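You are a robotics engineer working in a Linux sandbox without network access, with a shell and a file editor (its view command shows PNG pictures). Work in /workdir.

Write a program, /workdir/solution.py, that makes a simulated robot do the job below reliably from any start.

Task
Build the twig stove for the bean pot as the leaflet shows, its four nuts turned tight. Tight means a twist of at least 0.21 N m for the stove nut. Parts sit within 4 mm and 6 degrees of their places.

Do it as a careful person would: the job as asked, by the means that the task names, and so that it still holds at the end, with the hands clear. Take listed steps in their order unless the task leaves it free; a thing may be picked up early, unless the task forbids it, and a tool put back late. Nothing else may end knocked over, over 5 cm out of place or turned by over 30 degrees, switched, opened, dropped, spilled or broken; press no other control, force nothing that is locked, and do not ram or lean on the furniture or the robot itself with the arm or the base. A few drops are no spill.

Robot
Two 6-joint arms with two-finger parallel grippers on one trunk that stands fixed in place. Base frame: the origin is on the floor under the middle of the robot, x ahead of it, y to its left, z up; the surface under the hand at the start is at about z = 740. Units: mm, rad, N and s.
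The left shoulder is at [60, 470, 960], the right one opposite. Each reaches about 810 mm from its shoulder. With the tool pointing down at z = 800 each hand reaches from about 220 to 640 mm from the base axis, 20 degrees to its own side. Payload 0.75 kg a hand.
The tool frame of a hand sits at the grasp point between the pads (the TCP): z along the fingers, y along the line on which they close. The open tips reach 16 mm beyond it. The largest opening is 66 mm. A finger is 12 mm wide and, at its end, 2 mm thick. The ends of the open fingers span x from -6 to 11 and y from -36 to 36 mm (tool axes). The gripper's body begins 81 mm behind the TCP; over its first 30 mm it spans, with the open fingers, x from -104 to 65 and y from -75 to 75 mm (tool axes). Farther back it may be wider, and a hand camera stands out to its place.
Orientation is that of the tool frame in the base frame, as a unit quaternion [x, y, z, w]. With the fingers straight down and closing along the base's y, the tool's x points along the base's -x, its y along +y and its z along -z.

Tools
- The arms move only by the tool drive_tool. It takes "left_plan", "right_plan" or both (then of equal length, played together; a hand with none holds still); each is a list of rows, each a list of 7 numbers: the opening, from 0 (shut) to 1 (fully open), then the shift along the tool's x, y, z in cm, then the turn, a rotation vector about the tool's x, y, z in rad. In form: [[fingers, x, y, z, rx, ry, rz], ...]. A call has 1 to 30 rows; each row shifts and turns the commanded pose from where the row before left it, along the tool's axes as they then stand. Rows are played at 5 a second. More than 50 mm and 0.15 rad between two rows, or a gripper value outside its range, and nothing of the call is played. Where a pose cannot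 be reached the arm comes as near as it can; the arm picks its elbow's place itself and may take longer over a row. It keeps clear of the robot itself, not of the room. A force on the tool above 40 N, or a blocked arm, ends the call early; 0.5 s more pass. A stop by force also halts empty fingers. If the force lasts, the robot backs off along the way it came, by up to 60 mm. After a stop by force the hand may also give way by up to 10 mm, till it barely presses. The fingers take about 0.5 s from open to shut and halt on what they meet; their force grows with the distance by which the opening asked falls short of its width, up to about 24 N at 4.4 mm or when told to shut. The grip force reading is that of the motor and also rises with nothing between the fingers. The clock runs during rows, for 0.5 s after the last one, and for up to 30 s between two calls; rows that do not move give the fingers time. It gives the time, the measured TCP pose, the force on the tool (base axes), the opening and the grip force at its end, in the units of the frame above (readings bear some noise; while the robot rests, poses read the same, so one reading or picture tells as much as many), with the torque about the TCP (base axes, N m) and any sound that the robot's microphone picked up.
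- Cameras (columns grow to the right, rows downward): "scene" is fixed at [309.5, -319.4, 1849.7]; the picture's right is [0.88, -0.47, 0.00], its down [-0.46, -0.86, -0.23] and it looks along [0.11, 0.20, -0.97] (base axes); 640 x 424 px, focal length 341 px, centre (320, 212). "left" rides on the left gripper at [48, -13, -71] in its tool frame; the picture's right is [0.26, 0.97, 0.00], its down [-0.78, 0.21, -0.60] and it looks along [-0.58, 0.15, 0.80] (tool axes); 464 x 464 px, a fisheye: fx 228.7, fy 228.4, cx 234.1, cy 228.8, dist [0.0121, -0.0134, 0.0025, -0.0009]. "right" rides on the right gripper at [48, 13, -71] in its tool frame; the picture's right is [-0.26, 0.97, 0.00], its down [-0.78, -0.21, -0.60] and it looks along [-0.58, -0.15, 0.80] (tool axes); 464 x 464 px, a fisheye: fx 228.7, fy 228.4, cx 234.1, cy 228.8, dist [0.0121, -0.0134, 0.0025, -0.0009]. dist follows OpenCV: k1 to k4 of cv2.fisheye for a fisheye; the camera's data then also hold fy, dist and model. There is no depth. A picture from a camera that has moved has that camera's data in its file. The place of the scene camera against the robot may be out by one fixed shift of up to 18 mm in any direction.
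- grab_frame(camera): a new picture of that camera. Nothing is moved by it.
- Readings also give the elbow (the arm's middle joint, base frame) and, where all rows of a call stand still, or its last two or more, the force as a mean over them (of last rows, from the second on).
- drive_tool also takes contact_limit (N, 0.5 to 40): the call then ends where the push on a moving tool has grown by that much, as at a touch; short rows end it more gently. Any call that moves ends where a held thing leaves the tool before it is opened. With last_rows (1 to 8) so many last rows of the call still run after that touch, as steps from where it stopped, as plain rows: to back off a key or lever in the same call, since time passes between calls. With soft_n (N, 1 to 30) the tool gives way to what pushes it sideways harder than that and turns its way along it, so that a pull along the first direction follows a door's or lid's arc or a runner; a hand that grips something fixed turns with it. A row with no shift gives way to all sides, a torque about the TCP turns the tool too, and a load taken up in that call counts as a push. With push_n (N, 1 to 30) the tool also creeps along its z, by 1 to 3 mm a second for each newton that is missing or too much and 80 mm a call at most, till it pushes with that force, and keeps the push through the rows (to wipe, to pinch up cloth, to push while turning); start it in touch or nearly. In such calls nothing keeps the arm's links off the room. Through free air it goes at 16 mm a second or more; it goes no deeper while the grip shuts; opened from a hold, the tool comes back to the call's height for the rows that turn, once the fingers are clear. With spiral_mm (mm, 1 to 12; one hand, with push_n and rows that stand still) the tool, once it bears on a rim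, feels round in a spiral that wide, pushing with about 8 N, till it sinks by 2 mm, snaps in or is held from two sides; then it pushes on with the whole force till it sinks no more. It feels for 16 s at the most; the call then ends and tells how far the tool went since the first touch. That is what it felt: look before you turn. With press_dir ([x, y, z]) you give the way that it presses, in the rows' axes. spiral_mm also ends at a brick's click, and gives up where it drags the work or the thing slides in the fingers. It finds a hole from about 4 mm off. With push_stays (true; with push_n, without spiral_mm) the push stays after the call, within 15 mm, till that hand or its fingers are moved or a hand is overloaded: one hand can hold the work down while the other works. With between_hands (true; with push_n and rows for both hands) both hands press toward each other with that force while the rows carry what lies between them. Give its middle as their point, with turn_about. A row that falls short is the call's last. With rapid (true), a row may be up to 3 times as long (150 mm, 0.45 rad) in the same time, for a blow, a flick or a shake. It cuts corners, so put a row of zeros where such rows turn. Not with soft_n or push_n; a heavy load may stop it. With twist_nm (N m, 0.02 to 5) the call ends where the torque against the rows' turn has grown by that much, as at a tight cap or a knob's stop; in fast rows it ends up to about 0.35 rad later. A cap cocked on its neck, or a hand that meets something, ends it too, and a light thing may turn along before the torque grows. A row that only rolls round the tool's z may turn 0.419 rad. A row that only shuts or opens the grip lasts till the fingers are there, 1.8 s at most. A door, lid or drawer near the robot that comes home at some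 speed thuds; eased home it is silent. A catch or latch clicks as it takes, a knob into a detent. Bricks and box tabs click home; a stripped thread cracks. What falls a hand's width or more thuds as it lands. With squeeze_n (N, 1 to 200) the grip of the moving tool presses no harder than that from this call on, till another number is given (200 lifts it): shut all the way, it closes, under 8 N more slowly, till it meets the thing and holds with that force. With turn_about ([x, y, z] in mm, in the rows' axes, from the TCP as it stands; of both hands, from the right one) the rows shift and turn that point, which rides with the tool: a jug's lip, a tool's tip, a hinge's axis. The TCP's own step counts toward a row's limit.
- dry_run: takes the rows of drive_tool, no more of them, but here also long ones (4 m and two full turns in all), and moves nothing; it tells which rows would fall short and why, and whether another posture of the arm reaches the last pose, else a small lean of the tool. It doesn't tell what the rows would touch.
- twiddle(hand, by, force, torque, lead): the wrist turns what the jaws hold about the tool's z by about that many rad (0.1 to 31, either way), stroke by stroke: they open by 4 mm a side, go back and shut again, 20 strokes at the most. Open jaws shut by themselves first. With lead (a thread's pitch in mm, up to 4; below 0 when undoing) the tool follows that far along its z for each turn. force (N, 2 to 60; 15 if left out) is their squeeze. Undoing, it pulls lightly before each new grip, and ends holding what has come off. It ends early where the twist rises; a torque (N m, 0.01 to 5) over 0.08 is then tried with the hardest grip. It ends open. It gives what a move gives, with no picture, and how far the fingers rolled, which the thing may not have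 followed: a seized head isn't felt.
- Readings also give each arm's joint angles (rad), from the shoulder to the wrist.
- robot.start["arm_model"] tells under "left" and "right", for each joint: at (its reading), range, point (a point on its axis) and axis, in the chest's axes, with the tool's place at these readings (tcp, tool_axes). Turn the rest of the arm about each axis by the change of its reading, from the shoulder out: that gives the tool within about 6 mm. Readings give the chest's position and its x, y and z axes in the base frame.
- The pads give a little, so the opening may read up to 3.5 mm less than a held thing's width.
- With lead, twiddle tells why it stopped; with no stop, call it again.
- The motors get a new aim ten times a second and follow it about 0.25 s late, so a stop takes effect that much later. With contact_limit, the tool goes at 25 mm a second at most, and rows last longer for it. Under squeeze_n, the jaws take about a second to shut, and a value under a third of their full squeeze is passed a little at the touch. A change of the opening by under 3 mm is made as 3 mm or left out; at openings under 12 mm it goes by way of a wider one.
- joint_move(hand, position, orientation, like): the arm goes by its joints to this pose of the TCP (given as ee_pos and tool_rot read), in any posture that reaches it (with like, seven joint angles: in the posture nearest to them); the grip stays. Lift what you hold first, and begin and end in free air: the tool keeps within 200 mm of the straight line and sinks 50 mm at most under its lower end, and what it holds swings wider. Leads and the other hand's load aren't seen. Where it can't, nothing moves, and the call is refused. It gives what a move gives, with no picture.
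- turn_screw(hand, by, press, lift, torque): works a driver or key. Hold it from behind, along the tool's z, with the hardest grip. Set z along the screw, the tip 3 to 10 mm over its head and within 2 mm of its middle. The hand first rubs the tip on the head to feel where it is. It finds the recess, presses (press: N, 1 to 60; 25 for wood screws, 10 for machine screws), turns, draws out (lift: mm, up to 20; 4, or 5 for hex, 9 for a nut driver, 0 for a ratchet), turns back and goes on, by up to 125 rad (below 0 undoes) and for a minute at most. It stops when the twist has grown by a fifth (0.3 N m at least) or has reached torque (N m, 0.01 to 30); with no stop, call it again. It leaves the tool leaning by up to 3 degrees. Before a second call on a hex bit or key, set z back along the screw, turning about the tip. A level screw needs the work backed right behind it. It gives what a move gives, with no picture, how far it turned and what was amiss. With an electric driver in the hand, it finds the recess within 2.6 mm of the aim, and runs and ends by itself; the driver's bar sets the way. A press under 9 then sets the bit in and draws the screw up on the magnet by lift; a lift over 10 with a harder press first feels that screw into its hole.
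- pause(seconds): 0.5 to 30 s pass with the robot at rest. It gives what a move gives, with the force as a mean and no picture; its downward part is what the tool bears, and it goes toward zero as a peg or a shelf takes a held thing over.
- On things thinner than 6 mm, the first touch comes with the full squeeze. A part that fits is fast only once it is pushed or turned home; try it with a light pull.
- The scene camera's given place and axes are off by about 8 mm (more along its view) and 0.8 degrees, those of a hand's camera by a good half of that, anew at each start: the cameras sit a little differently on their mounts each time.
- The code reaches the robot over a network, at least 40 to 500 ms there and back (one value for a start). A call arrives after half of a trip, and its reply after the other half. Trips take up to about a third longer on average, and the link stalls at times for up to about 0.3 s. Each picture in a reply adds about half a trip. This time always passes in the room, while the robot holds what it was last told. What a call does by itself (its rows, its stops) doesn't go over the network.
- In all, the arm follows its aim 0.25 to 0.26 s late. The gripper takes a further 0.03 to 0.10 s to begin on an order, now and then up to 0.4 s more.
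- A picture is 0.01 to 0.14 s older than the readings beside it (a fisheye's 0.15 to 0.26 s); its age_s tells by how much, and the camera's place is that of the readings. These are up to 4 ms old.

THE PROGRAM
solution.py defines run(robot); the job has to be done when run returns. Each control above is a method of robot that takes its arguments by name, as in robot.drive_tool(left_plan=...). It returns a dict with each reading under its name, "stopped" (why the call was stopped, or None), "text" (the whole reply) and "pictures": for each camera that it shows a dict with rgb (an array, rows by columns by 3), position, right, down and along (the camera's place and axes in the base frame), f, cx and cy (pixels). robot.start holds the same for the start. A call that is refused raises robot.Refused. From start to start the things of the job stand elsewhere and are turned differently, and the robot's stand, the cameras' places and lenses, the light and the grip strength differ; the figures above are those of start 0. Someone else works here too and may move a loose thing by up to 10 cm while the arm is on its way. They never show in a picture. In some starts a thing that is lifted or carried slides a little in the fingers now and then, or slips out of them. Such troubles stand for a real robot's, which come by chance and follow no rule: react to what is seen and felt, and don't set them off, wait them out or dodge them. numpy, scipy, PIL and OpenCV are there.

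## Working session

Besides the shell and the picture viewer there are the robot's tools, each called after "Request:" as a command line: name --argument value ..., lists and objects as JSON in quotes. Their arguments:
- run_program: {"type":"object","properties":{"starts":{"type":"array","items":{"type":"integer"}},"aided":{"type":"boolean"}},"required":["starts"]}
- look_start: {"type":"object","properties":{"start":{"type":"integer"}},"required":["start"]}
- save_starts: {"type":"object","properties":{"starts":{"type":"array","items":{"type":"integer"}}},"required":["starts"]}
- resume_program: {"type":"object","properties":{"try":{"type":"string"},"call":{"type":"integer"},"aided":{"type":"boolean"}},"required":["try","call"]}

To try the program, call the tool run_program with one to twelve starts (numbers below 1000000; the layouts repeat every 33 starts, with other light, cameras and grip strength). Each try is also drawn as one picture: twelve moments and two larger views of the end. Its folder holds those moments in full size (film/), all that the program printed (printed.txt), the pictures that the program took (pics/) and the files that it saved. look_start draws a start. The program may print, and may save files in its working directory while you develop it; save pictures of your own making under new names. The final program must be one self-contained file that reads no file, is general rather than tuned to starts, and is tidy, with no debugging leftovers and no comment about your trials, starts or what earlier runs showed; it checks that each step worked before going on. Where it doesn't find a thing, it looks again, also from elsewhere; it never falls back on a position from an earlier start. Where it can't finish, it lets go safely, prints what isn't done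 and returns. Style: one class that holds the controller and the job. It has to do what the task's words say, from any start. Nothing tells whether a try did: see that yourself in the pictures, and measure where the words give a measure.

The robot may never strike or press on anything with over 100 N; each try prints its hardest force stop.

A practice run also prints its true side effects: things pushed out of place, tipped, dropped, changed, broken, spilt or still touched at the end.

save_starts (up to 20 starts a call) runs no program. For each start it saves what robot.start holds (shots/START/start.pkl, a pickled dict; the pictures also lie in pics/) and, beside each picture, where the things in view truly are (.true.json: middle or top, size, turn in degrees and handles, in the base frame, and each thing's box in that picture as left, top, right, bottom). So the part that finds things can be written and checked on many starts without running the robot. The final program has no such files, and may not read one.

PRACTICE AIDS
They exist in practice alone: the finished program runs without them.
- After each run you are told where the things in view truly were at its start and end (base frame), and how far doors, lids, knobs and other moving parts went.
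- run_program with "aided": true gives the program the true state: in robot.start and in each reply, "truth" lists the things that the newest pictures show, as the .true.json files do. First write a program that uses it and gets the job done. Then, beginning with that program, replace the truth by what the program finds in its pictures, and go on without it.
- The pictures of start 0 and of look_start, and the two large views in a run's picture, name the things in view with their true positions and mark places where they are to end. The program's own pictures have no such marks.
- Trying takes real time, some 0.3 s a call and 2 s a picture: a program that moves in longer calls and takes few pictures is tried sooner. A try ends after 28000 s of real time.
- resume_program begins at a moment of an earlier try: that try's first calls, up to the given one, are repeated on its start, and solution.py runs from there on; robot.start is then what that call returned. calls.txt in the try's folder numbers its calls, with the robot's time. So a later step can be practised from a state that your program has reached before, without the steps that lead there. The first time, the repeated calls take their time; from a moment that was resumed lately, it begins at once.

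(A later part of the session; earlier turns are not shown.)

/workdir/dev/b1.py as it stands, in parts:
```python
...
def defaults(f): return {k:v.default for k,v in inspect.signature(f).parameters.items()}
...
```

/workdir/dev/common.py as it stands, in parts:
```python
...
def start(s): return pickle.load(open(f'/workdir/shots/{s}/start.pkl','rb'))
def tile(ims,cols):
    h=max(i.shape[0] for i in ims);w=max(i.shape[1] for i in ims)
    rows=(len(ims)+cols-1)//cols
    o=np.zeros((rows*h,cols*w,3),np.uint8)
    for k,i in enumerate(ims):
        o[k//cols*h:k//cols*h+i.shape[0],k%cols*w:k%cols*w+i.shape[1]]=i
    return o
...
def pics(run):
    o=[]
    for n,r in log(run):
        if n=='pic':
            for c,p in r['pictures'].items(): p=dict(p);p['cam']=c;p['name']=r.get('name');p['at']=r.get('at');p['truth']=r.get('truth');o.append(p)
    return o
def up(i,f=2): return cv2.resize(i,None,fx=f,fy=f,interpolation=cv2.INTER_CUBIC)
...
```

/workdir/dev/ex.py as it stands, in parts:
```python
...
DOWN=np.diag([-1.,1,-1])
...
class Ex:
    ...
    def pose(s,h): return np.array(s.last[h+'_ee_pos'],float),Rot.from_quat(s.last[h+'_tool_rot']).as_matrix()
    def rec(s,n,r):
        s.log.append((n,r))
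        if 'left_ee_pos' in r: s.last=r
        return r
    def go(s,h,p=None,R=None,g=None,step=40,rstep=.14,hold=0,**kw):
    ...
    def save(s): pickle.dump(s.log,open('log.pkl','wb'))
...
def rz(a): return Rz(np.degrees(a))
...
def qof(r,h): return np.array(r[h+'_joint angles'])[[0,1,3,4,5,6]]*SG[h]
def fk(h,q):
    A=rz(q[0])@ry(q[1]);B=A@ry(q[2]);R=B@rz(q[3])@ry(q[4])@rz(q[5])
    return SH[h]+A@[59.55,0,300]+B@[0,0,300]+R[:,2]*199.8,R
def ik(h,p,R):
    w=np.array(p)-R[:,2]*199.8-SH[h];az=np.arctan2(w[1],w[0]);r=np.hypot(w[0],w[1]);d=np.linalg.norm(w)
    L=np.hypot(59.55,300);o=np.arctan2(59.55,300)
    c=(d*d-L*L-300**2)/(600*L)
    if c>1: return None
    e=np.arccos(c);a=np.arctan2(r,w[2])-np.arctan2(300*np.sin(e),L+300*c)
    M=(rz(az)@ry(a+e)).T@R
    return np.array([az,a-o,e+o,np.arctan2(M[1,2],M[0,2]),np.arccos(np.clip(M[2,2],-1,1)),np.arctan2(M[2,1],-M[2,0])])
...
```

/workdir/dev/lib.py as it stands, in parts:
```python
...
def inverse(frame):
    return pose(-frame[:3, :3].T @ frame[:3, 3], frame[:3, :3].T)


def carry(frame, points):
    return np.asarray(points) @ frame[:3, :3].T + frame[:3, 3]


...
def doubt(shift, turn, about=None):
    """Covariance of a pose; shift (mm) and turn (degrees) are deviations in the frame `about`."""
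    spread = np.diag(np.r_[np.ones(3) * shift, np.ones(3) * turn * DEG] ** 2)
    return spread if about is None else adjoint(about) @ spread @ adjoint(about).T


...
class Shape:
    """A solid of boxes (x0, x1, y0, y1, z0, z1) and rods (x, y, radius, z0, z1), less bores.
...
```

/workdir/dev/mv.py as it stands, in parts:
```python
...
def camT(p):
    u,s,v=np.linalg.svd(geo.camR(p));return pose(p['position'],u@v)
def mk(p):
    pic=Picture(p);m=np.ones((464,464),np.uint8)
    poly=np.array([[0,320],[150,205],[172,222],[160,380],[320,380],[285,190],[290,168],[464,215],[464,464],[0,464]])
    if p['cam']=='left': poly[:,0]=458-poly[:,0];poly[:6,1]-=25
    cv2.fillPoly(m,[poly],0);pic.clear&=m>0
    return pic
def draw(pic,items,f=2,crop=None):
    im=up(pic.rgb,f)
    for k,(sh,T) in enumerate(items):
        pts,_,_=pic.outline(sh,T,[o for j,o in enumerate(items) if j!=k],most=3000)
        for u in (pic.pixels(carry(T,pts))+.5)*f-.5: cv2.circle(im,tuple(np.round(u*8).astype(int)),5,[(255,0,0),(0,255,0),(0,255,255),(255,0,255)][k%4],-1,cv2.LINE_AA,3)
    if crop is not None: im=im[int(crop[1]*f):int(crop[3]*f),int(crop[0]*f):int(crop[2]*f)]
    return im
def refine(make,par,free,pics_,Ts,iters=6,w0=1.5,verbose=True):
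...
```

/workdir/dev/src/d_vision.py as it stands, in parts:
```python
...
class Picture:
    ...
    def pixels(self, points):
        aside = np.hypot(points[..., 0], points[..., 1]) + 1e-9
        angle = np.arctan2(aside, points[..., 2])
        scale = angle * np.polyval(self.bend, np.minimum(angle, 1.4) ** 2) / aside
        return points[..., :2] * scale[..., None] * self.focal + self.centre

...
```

View /workdir/view/a.png

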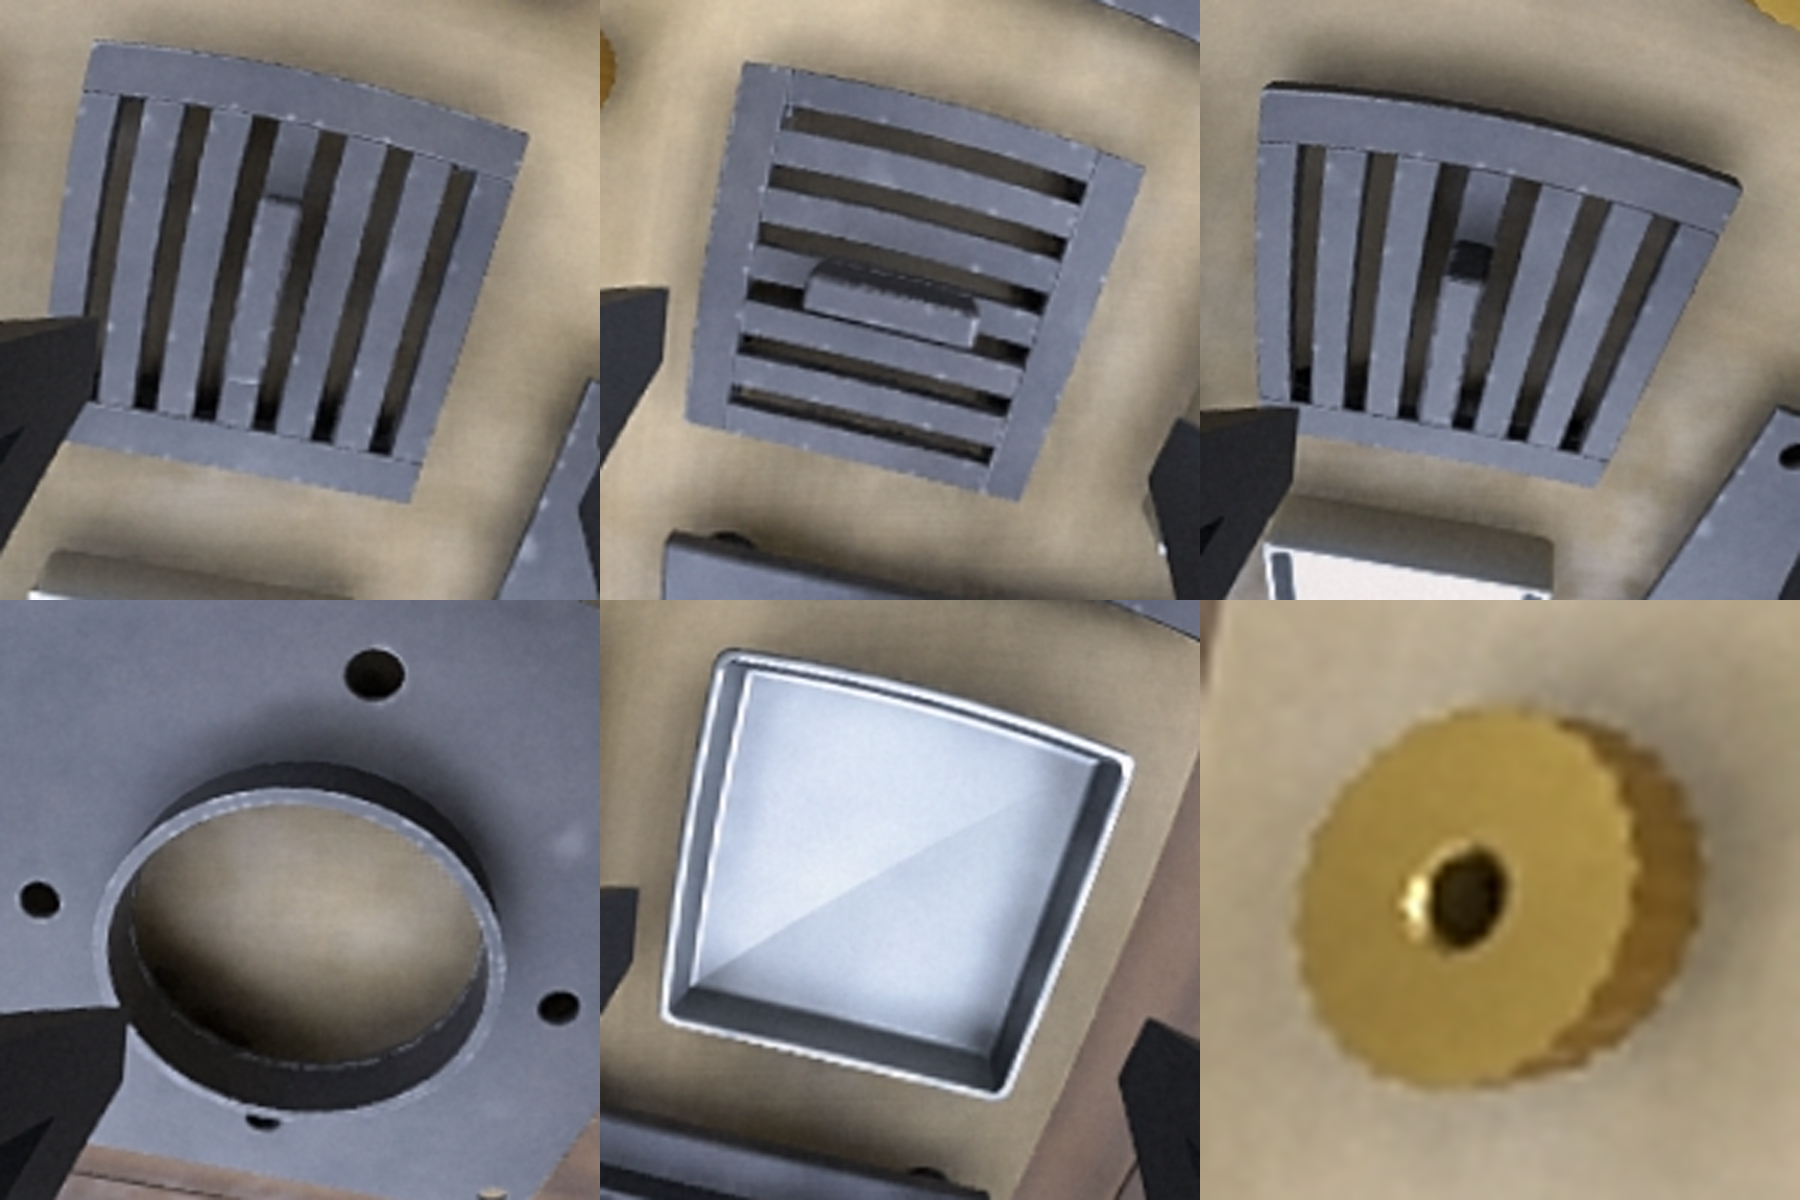

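View /workdir/view/b.png

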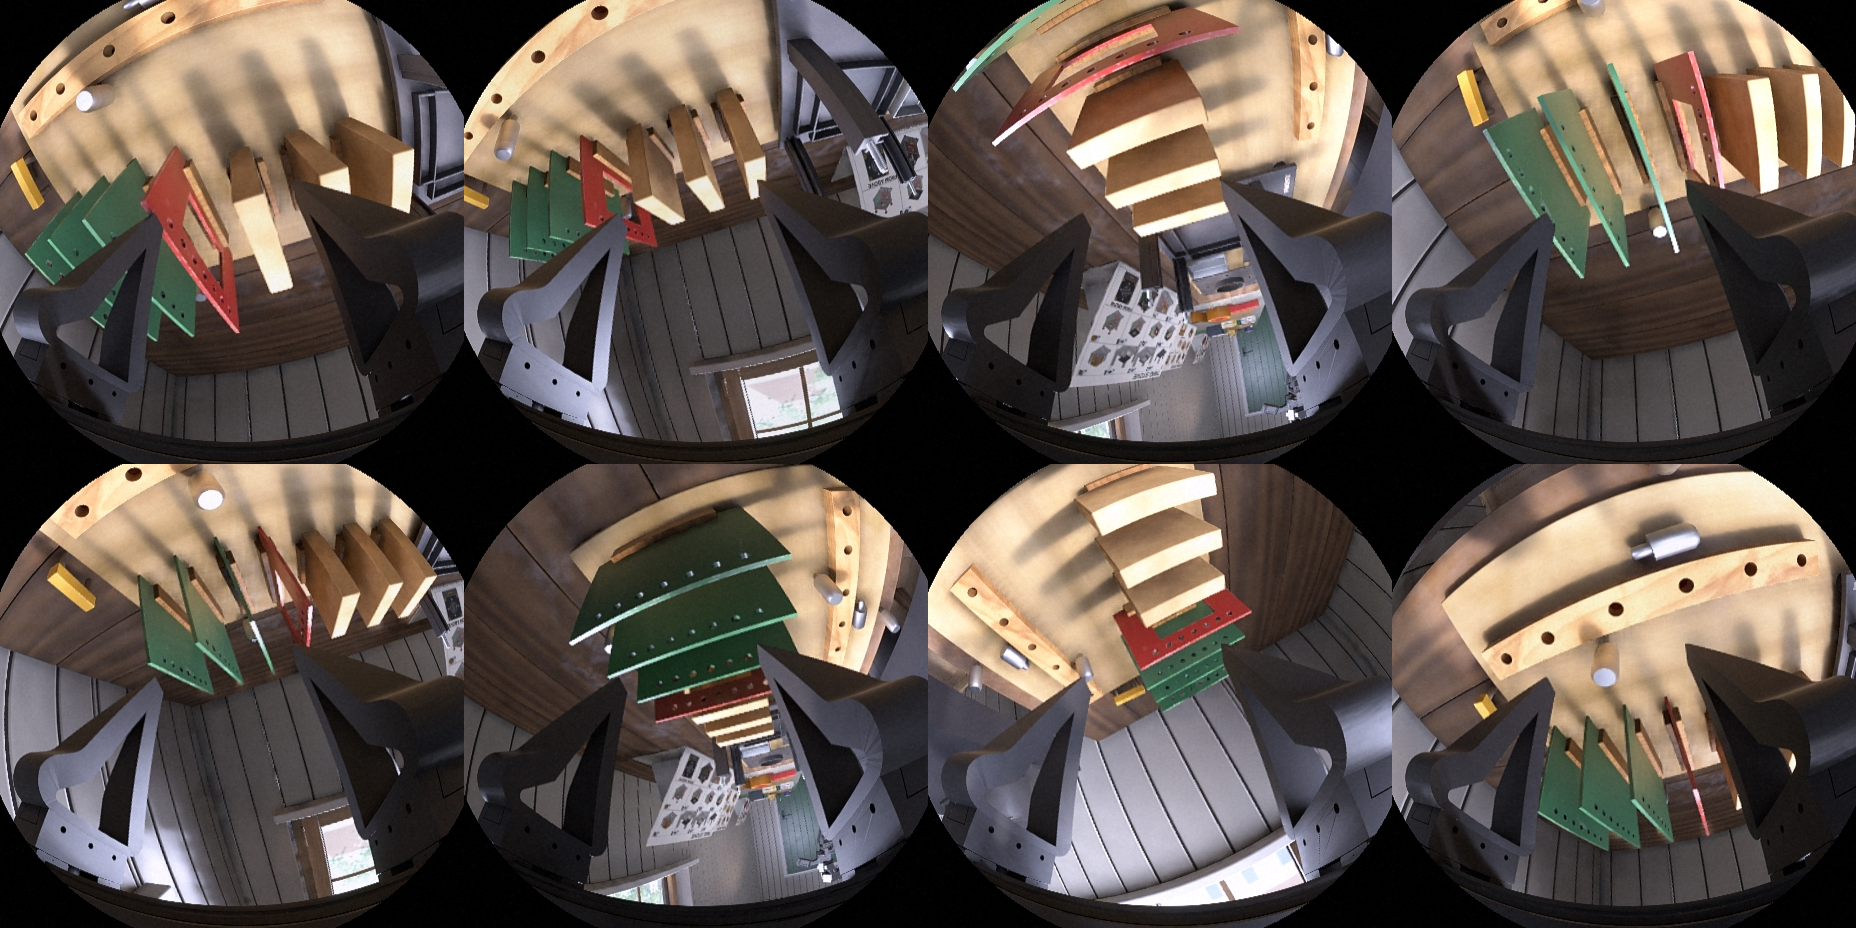

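```bash
cd /workdir/dev; cat > m1.py <<'E'
from b1 import *
def pan(o=44,t=2,h=22,f=2):
    B=[(-o,o,-o,o,0,f)]
    for a in(-1,1): B+=[(a*o,a*(o-t),-o,o,0,h),(-o,o,a*o,a*(o-t),0,h)]
    return Shape(B)
def grate(o=44,e=35,p=13.3,w=4,h=8,hl=17,hw=3,ht=29,z0=3):
    B=[(-o,o,k*p-w,k*p+w,z0,h) for k in range(-2,3)]+[(-hl,hl,-hw,hw,h,ht)]
    for a in(-1,1): B+=[(a*o,a*e,-o,o,z0,h),(-o,o,a*o,a*(3*p-w),z0,h)]
    return Shape(B)
def top(o=87,t=5,ro=38,ri=35,h=19,s=75.6,sr=4,k=56,kr=4.5):
    return Shape([(-o,o,-o,o,0,t)],[(0,0,ro,t,h)],[(0,0,ri,0,h)]+[(a*s,b*s,sr,0,t) for a in(-1,1) for b in(-1,1)]+[(a*k,b*k,kr,0,t) for a,b in((1,0),(-1,0),(0,1),(0,-1))])
def wall(o=67,t=1.5,h=99,p=14,r=2.5,z=89):
    return Shape([(-o,o,-t,t,0,h)],rings=[((k*p,a*t,z),Y,r) for k in range(-3,4) for a in(-1,1)])
def front(o=67,t=1.5,h=99,p=14,r=2.5,z=89,w=35,a0=30,a1=75):
    return Shape([(-o,o,-t,t,0,a0),(-o,o,-t,t,a1,h),(-o,-w,-t,t,0,h),(o,w,-t,t,0,h)],rings=[((k*p,a*t,z),Y,r) for k in range(-3,4) for a in(-1,1)])
def meas(make,P,W,fixed,sd=10):
    PP=[mk(p) for p in P];sh=make();Ts=[]
    for p,pic in zip(P,PP):
        g=inverse(camT(p))@W
        m=pic.fit(sh,g,doubt(sd,3,inverse(g)@pose((0,0,60))),count=8)
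        m=pic.fit(sh,m.frame,doubt(3,1.5));Ts.append(m.frame)
    par=defaults(make);free=[k for k in par if k not in fixed]
    par=refine(make,par,free,PP,Ts,5,w0=3,verbose=False);par=refine(make,par,free,PP,Ts,5)
    ims=[]
    for pic,T in list(zip(PP,Ts))[:3]:
        c=pic.pixels(carry(T,make(**par).middle)).clip(120,344).astype(int)
        ims.append(draw(pic,[(make(**par),T)],2,(*(c-120),*(c+120))))
    return ims
if __name__=='__main__':
    P=pics((7,30));Q=pics(6)[26:36];ims=[]
    ims+=meas(top,P[:3],pose((442,270,762)),('o',))
    ims+=meas(pan,P[3:7],pose((477,107,752)),('o',))
    ims+=meas(grate,P[7:10],pose((352,107,752)),('o','ht'))
    ims+=meas(wall,[Q[5],Q[3],Q[4]],pose((457,-501,752)),('o',))[:1]
    ims+=meas(front,[Q[1],Q[2],Q[0]],pose((457,-381,752)),('o',))[:2]
    save('a.png',tile(ims,4))
E
python3 m1.py
```

```text
{'t': 6.91, 'ro': 39.97, 'ri': 35.79, 'h': 18.79, 's': 75.89, 'sr': 5.51, 'k': 59.4, 'kr': 4.33} [0.47 0.42 0.34]
{'t': 2.05, 'h': 22.78, 'f': 2.0} [0.83 0.88 0.58 0.6 ]
{'e': 33.03, 'p': 13.34, 'w': 3.95, 'h': 13.41, 'hl': 17.64, 'hw': 3.68, 'z0': 7.63} [0.73 0.75 0.74]
{'t': 1.72, 'h': 102.78, 'p': 14.91, 'r': 2.81, 'z': 92.96} [0.83 0.81 0.69]
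{'t': 1.59, 'h': 105.59, 'p': 14.82, 'r': 2.86, 'z': 95.14, 'w': 34.09, 'a0': 34.08, 'a1': 84.18} [0.52 0.82 0.74]
```

View /workdir/view/a.png

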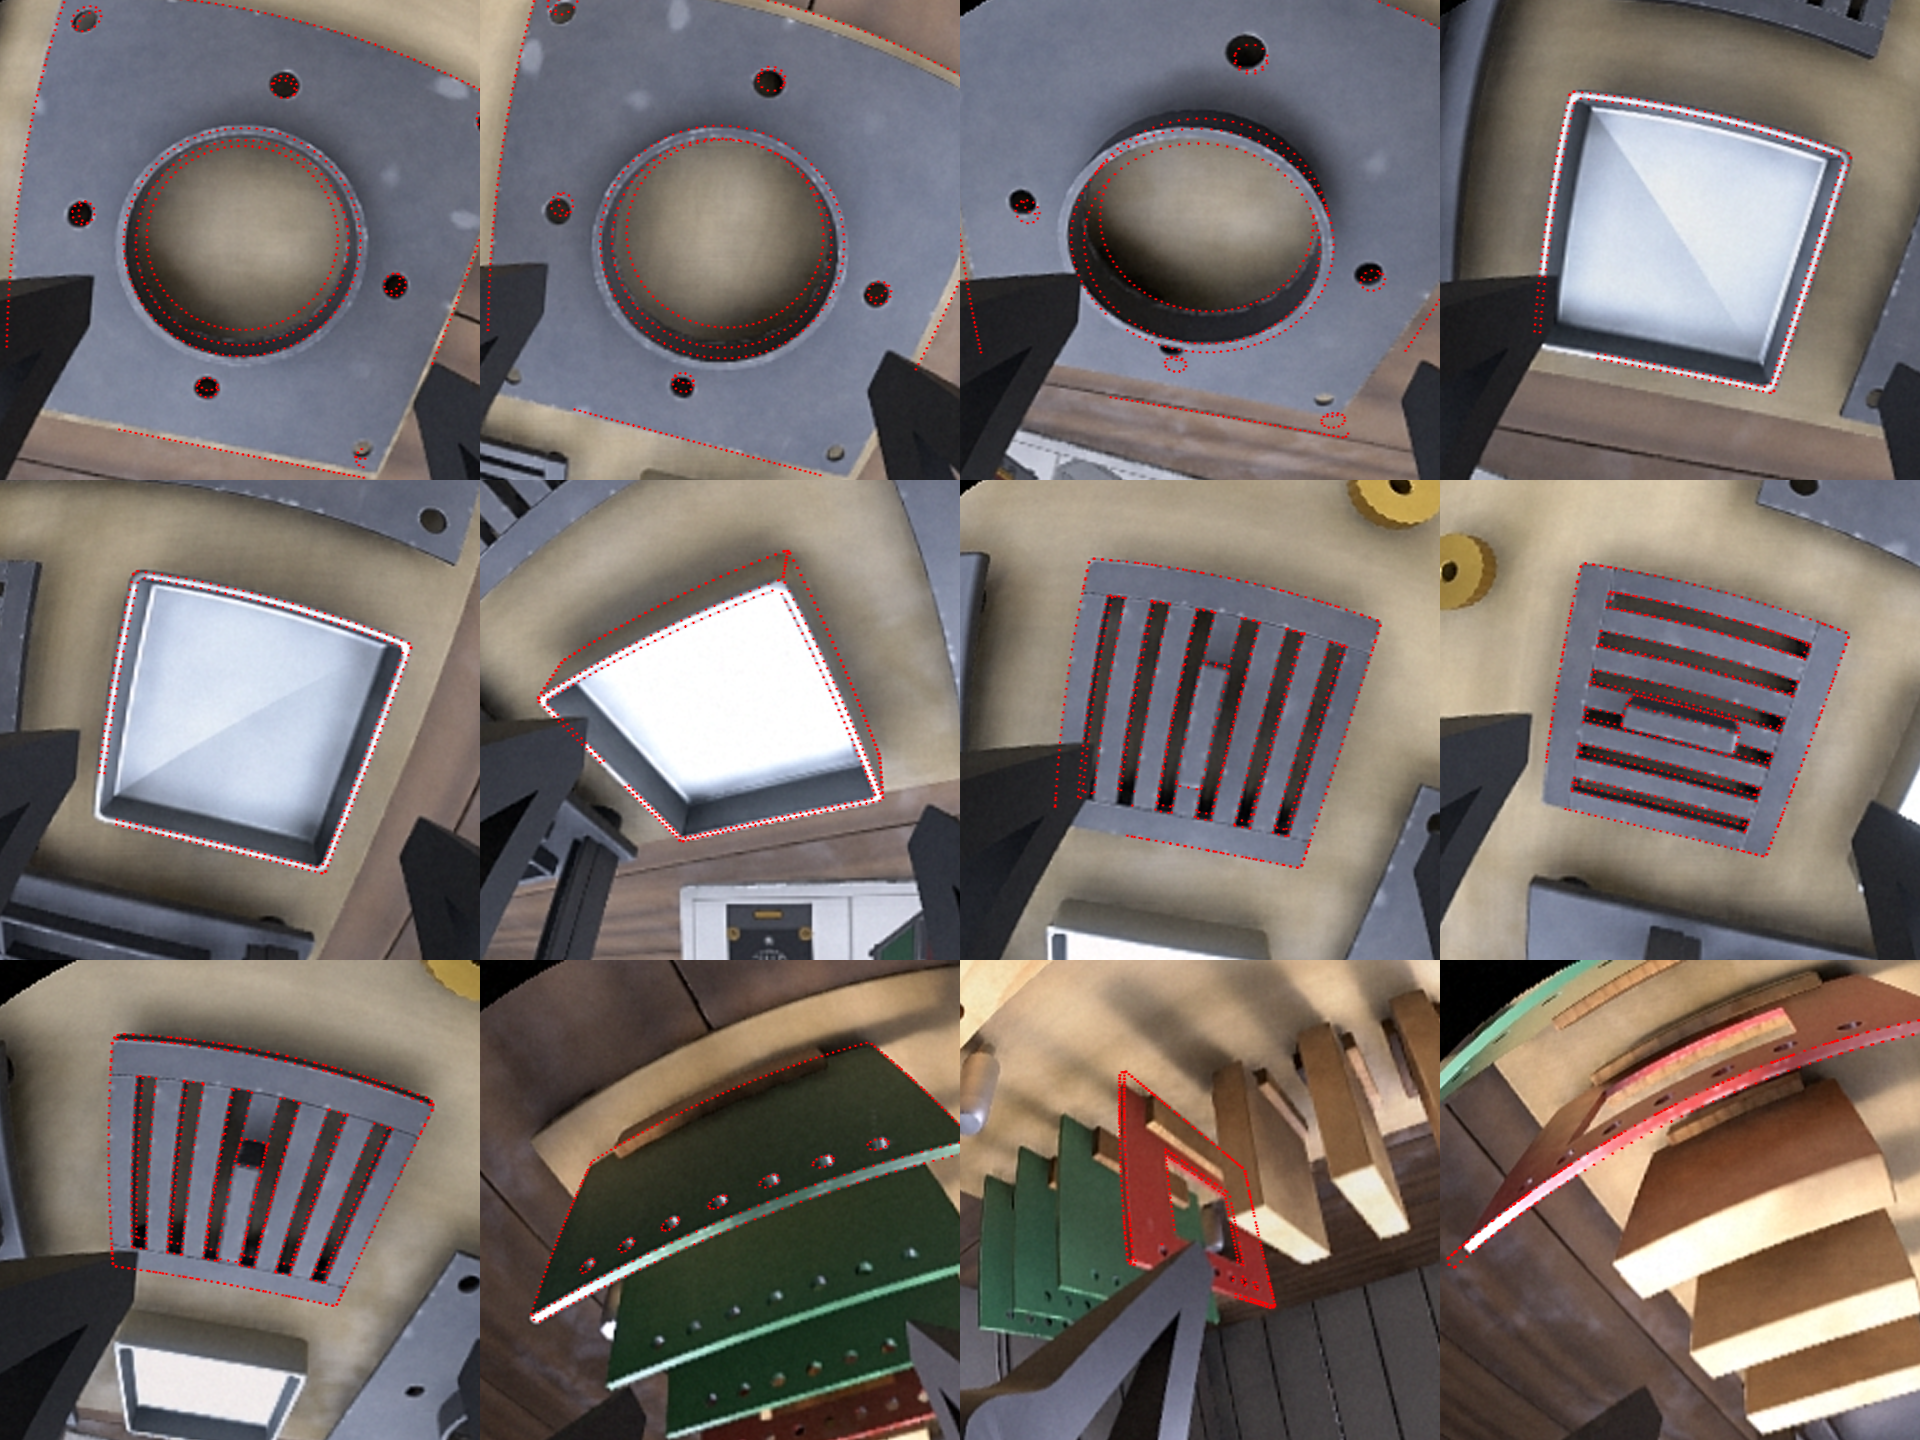

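```bash
cd /workdir/dev; sed -i 's/def top(o=87,t=5,ro=38,ri=35,h=19,s=75.6,sr=4,k=56,kr=4.5)/def top(o=87,t=3,ro=42.5,ri=39.5,h=19,s=75.6,sr=4.5,k=62,kr=4.7)/; s/w=35,a0=30,a1=75/w=32,a0=30,a1=78/' m1.py
cat > m2.py <<'E'
from m1 import *
P=pics((7,30));Q=pics(6)[26:36];ims=[]
ims+=meas(top,P[:3],pose((442,270,762)),('o','h'))
ims+=meas(wall,[Q[5],Q[3],Q[4]],pose((457,-501,752)),('o','h'))[:2]
ims+=meas(front,[Q[1],Q[2],Q[0],Q[3]],pose((457,-381,752)),('o','h'))
save('a.png',tile(ims,4))
E
python3 m2.py
```

```text
{'t': 3.02, 'ro': 42.2, 'ri': 38.94, 's': 75.16, 'sr': 4.54, 'k': 61.1, 'kr': 4.81} [0.69 0.73 0.65]
{'t': 1.74, 'p': 14.49, 'r': 2.89, 'z': 89.01} [0.71 0.8  0.69]
{'t': 1.62, 'p': 14.56, 'r': 2.5, 'z': 89.53, 'w': 34.17, 'a0': 31.23, 'a1': 79.65} [0.46 0.64 0.71 0.69]
```

View /workdir/view/a.png

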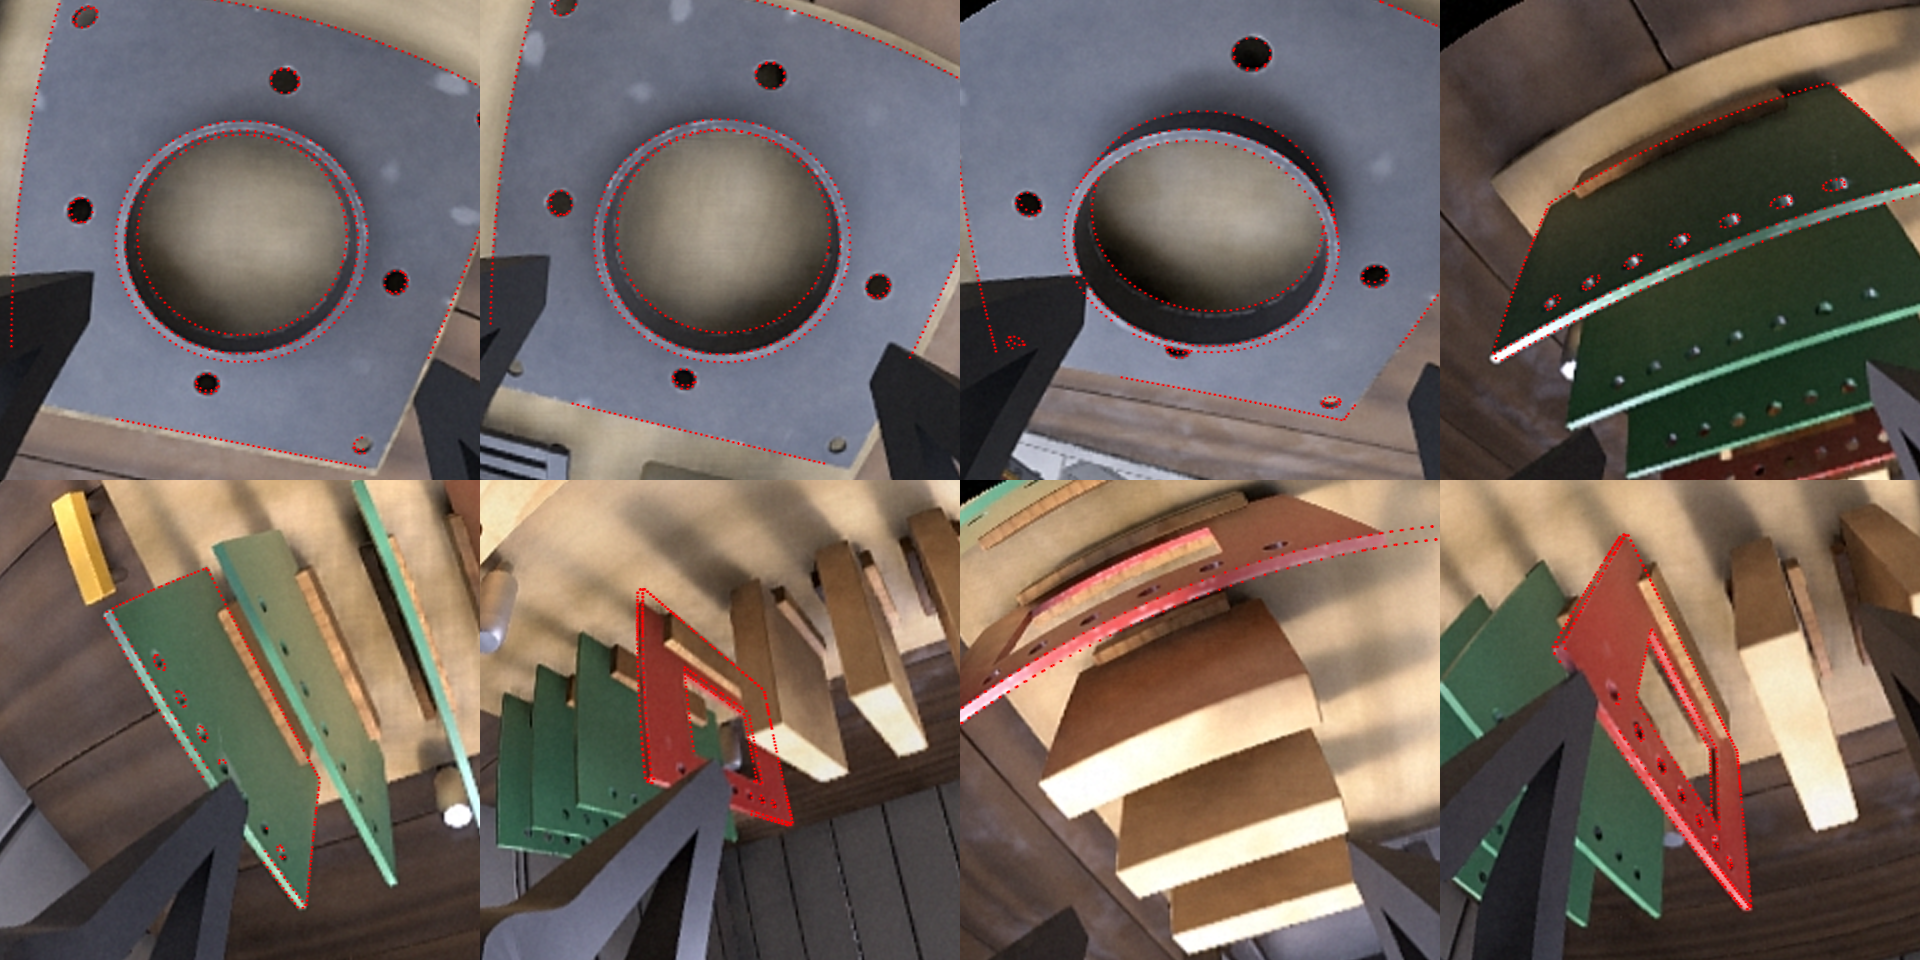

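```bash
cd /workdir; cat > solution.py <<'E'
import sys,os
sys.path.insert(0,'/workdir/dev')
from ex import *
def run(robot):
    e=Ex(robot);h='right'
    try:
        e.go('left',[300,330,1050])
        t=time.time()
        for P in([440,-90,960],):
            e.go(h,P,DOWN,hold=1)
            q0=ik(h,P,DOWN)
            for d in [20,40,42,44,45,46,47,48,44,40,36,32,28,24,20,16,12,8,4,0,-1,-2,-3,-4,-20,-40,-36,-32,-28,-24,-20,-16,-12,-8,-4,0]:
                q=q0+np.array([1,1,-1,1,1,1])*d/1000;p,R=fk(h,q)
                try:
                    r=robot.joint_move(hand=h,position=p.tolist(),orientation=Rot.from_matrix(R).as_quat().tolist(),like=np.insert(q,2,0).tolist())
                except robot.Refused as x: print('refused',x);continue
                r['cmd']=(h,p,R);e.rec('go',r)
                print('%5.1f %3d'%(r['time'],d),' '.join('%3.0f'%v for v in (qof(r,h)-q)*1000),np.round(rz(-q[0])@(r[h+'_ee_pos']-p),1))
        print(time.time()-t,r['text'][-200:])
    finally: e.save()
E
```

```text
(no output)
```

Request:
run_program --starts '[41]' --aided true

```text
start 41: the program ran to its end; ended at 44 s after 38 calls; force stops 0; side effects: none; picture: runs/009_start41/film.png
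truly, at the start (base frame, mm): stove base middle [418.0, -12.0, 821.0], turned -89.0 degrees; ash pan middle [239.0, 3.0, 763.0], turned 2.0 degrees; fire grate middle [350.0, 152.0, 766.0], turned -89.0 degrees; fire brick middle [463.0, -142.0, 795.0], turned 1.0 degrees; fire brick middle [463.0, -190.0, 795.0], turned 1.0 degrees; fire brick middle [464.0, -238.0, 795.0], turned 1.0 degrees; stove wall middle [460.0, -405.0, 801.0], turned 1.0 degrees; stove wall middle [460.0, -365.0, 801.0], turned 1.0 degrees; stove wall middle [460.0, -325.0, 801.0], turned 1.0 degrees; stove front middle [459.0, -285.0, 801.0], turned 1.0 degrees; stove top middle [438.0, 316.0, 771.0], turned -89.0 degrees; pot rest middle [379.0, -226.0, 774.0], turned 45.0 degrees; pot rest middle [216.0, -245.0, 762.0], turned -121.0 degrees; pot rest middle [260.0, -253.0, 774.0], turned -113.0 degrees; pot rest middle [210.0, -151.0, 762.0], turned -55.0 degrees; twig bar middle [221.0, -327.0, 764.0], turned 134.0 degrees
truly, at the end (base frame, mm): stove base middle [418.0, -12.0, 821.0], turned -89.0 degrees; ash pan middle [239.0, 3.0, 763.0], turned 2.0 degrees; fire grate middle [350.0, 152.0, 766.0], turned -89.0 degrees; fire brick middle [463.0, -142.0, 795.0], turned 1.0 degrees; fire brick middle [463.0, -190.0, 795.0], turned 1.0 degrees; fire brick middle [464.0, -238.0, 795.0], turned 1.0 degrees; stove wall middle [460.0, -405.0, 801.0], turned 1.0 degrees; stove wall middle [460.0, -365.0, 801.0], turned 1.0 degrees; stove wall middle [460.0, -325.0, 801.0], turned 1.0 degrees; stove front middle [459.0, -285.0, 801.0], turned 1.0 degrees; stove top middle [438.0, 316.0, 771.0], turned -89.0 degrees; pot rest middle [379.0, -226.0, 774.0], turned 45.0 degrees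; pot rest middle [216.0, -245.0, 762.0], turned -121.0 degrees; pot rest middle [260.0, -253.0, 774.0], turned -113.0 degrees; pot rest middle [210.0, -151.0, 762.0], turned -55.0 degrees; twig bar middle [221.0, -327.0, 764.0], turned 134.0 degrees
  5.7  20  -2   3  16  -1  -5  -4 [-1.8 -1.2 -6.4]
  6.8  40   1   7  15  -3  -2  -3 [-2.3 -1.  -7.8]
  8.0  42  -1   7  15  -5  -2  -0 [-2.  -2.3 -7.8]
  9.1  44  -2   5  17  -7  -6  -0 [-2.3 -2.8 -7.5]
 10.1  45  -1   4  18  -8  -7   1 [-2.1 -2.5 -7.3]
 11.2  46  -2  10  11   1   1  -0 [-1.9 -1.1 -8.3]
 12.3  47  -3   9  12   0  -0  -1 [-1.8 -1.8 -8.1]
 13.4  48  -4   8  11  -1  -1  -0 [-1.8 -2.4 -7.8]
 14.4  44  -0  13   7   3   4   4 [-2.1  0.6 -8.8]
 15.5  40   2  17  10   4  -2   4 [ -1.7   1.7 -11.7]
 16.6  36   1  20   9   6  -0   3 [ -1.7   1.6 -13.2]
 17.8  32   3  24   5   5   4   2 [ -1.7   2.2 -14.1]
 18.9  28   2  28   1   3   8  -0 [ -2.    1.9 -15. ]
 19.9  24   6  32  -1  -1   7   3 [ -1.7   2.6 -16.6]
 21.0  20   3  36  -5   3  11   1 [ -2.    2.4 -17.2]
 22.1  16   2  38   3   3   3  -2 [ -1.6   1.5 -21.3]
 23.2  12   1  42  -1   5   7  -1 [ -1.6   1.3 -22. ]
 24.3   8   5  41  -1   2   7   1 [ -1.3   2.3 -21.4]
 25.4   4   2  45  -5   5  11  -2 [ -1.5   2.  -22.2]
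 26.5   0   4  44  -4   2  10  -1 [ -1.1   2.3 -21.6]
 27.6  -1   5  41  -5   3  11  -0 [ -1.4   2.6 -20.8]
 28.7  -2   2  42  -4   4  10  -1 [ -1.3   2.  -21.2]
 29.8  -3   3  43  -5   5  11  -0 [ -1.4   2.7 -21.1]
 30.9  -4   3  39   1  -1   3   1 [ -1.4   1.  -21.1]
 32.0 -20   1  41  -5   3   9   3 [ -0.8   1.2 -20.5]
 33.1 -40  -0  35   5   5   3   2 [ -1.4   1.1 -20.1]
 34.2 -36  -4  29  12   1  -6  -2 [ -1.2  -1.6 -19.5]
 35.3 -32  -4  25  18  -3 -10  -3 [ -1.4  -2.7 -18.5]
 36.4 -28  -5  21  20   0  -7  -3 [ -2.8  -2.8 -17.4]
 37.5 -24  -2  17  24  -4 -11  -0 [ -2.5  -1.7 -16. ]
 38.6 -20  -2  13  14  -1  -1  -1 [ -2.1  -2.1 -11. ]
 39.6 -16  -3   9  15  -5  -4   1 [-2.3 -2.6 -9.4]
 40.8 -12  -3   5  17  -4  -6  -0 [-2.2 -3.1 -8.2]
 41.9  -8  -0   6  18  -1  -6  -0 [-2.  -0.9 -7.8]
 43.0  -4  -4   4  16  -1  -5  -4 [-2.  -2.4 -7.3]
 44.1   0  -1   7  19  -5  -6  -1 [-2.1 -1.8 -8.6]
23.50405788421631 ght_joint angles: [0.784, 0.7, 0.0, 0.873, -0.005, 1.588, 0.784]
right_elbow: [229.0, -302.0, 1150.9]
chest position: [0.1, -0.0, 959.9]
chest axes: [[1.0, 0.0, 0.0], [0.0, 1.0, 0.0], [0.0, 0.0, 1.0]]
```

```bash
cd /workdir/dev; python3 f1.py | tail -16; python3 -c "
from common import *
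P=pics((7,6))
g=lambda im:(255*(im/255.)**.6).astype(np.uint8)
av=np.mean([p['rgb'] for p in pics(6) if p['cam']=='right'],0)
save('a.png',tile([up(g(av))[250:],up(g(P[16]['rgb']))[250:],up(g(P[18]['rgb']))[250:],up(g(P[17]['rgb']))[250:]],2))
save('b.png',tile([g(p['rgb']) for p in P[19:25]],3))
for s in range(33):
    r=start(s);print(s,[ (np.round(r[h+'_ee_pos']).astype(int).tolist(),round(abs(r[h+'_tool_rot'][1]),1)) for h in('left','right')],end='; ')
"
```

```text
K [ 20.61  25.55 -56.17]
[-0.88 -0.    0.   -0.01 -0.24  0.33  0.46 -1.55  0.36 -0.18 -0.   -0.   -0.01] [-0.02  0.2  -0.49] [-0.12 -0.19 -0.3 ] 0.2692306252769754 1.3289034274169742
A [ 9.04  0.24 19.55]
B [ 0.6  -0.66 18.84]
C [1.89 2.47 1.84]
D [-16.28   7.13 -51.78]
E [ 11.42   6.11 -40.65]
F [ 21.15   5.97 -37.04]
G [ 20.11  23.95 -34.29]
H1 [ 13.06   7.58 -58.62]
H2 [  1.03   7.59 -58.56]
H3 [-10.9    7.61 -58.56]
I [-28.52   8.75 -49.15]
J [ 19.51   7.91 -55.44]
K [ 20.19  26.19 -56.07]
[((66, 'B', -1), [0.1, -1.5]), ((66, 'E', -1), [-2.6, 1.9]), ((66, 'F', -1), [-1.0, 1.8]), ((66, 'F', 1), [2.3, 0.9]), ((66, 'G', -1), [1.5, 0.6]), ((66, 'G', 1), [4.3, 1.2]), ((66, 'I', -1), [-0.1, 7.4]), ((66, 'J', -1), [1.2, 0.8]), ((39.9, 'A', -1), [-1.7, -0.2]), ((39.9, 'C', 1), [-0.6, -3.2]), ((39.9, 'D', 1), [0.2, 2.3]), ((39.9, 'E', -1), [1.8, -0.5]), ((39.9, 'F', -1), [2.7, -1.9]), ((39.9, 'F', 1), [-2.5, -0.2]), ((39.9, 'G', -1), [1.1, -3.7]), ((39.9, 'G', 1), [-0.1, 1.6]), ((39.9, 'J', 1), [2.1, -2.0]), ((12.9, 'B', -1), [-0.2, 1.7]), ((12.9, 'G', -1), [-5.9, -0.7]), ((12.9, 'G', 1), [-2.4, -0.4]), ((12.9, 'J', -1), [-2.1, -0.4]), ((0, 'A', -1), [2.3, 0.0]), ((0, 'G', -1), [-5.7, -0.4]), ((0, 'K', -1), [-0.5, 1.3])]
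0 [([287, 26, 1041], 1.0), ([326, -262, 1102], 1.0)]; 1 [([334, 113, 1044], 1.0), ([316, -157, 1065], 1.0)]; 2 [([338, 101, 987], 1.0), ([331, -120, 988], 1.0)]; 3 [([352, 11, 986], 1.0), ([450, -343, 1010], 1.0)]; 4 [([286, 32, 1054], 1.0), ([374, -374, 1040], 1.0)]; 5 [([352, 0, 985], 1.0), ([428, -396, 1084], 1.0)]; 6 [([287, -7, 986], 1.0), ([282, -345, 1087], 1.0)]; 7 [([338, 99, 987], 1.0), ([298, -190, 1110], 1.0)]; 8 [([346, 69, 1032], 1.0), ([337, -248, 1079], 1.0)]; 9 [([288, -3, 1048], 1.0), ([348, -315, 1040], 1.0)]; 10 [([352, -4, 987], 1.0), ([369, -297, 1025], 1.0)]; 11 [([350, 31, 1006], 1.0), ([350, -376, 1027], 1.0)]; 12 [([351, 26, 986], 1.0), ([323, -363, 1043], 1.0)]; 13 [([347, 56, 1023], 1.0), ([335, -291, 1050], 1.0)]; 14 [([278, 77, 1074], 1.0), ([316, -158, 1033], 1.0)]; 15 [([350, 35, 986], 1.0), ([378, -286, 1030], 1.0)]; 16 [([288, 18, 1035], 1.0), ([352, -292, 1084], 1.0)]; 17 [([288, 18, 1045], 1.0), ([337, -246, 1055], 1.0)]; 18 [([351, 30, 987], 1.0), ([440, -409, 1039], 1.0)]; 19 [([287, -18, 986], 1.0), ([333, -364, 1102], 1.0)]; 20 [([281, 66, 1052], 1.0), ([437, -322, 1016], 1.0)]; 21 [([348, 53, 987], 1.0), ([337, -246, 1098], 1.0)]; 22 [([287, -12, 986], 1.0), ([309, -384, 1050], 1.0)]; 23 [([282, 59, 1074], 1.0), ([346, -234, 1088], 1.0)]; 24 [([352, -6, 986], 1.0), ([338, -428, 1088], 1.0)]; 25 [([351, 23, 986], 1.0), ([426, -425, 1026], 1.0)]; 26 [([336, 108, 1025], 1.0), ([401, -270, 1050], 1.0)]; 27 [([344, 74, 986], 1.0), ([331, -256, 1075], 1.0)]; 28 [([330, 126, 1013], 1.0), ([380, -170, 988], 1.0)]; 29 [([331, 120, 987], 1.0), ([288, -205, 1110], 1.0)]; 30 [([346, 63, 1030], 1.0), ([357, -298, 1071], 1.0)]; 31 [([346, 70, 987], 1.0), ([393, -373, 1102], 1.0)]; 32 [([284, 44, 1045], 1.0), ([337, -248, 1081], 1.0)]; 
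```

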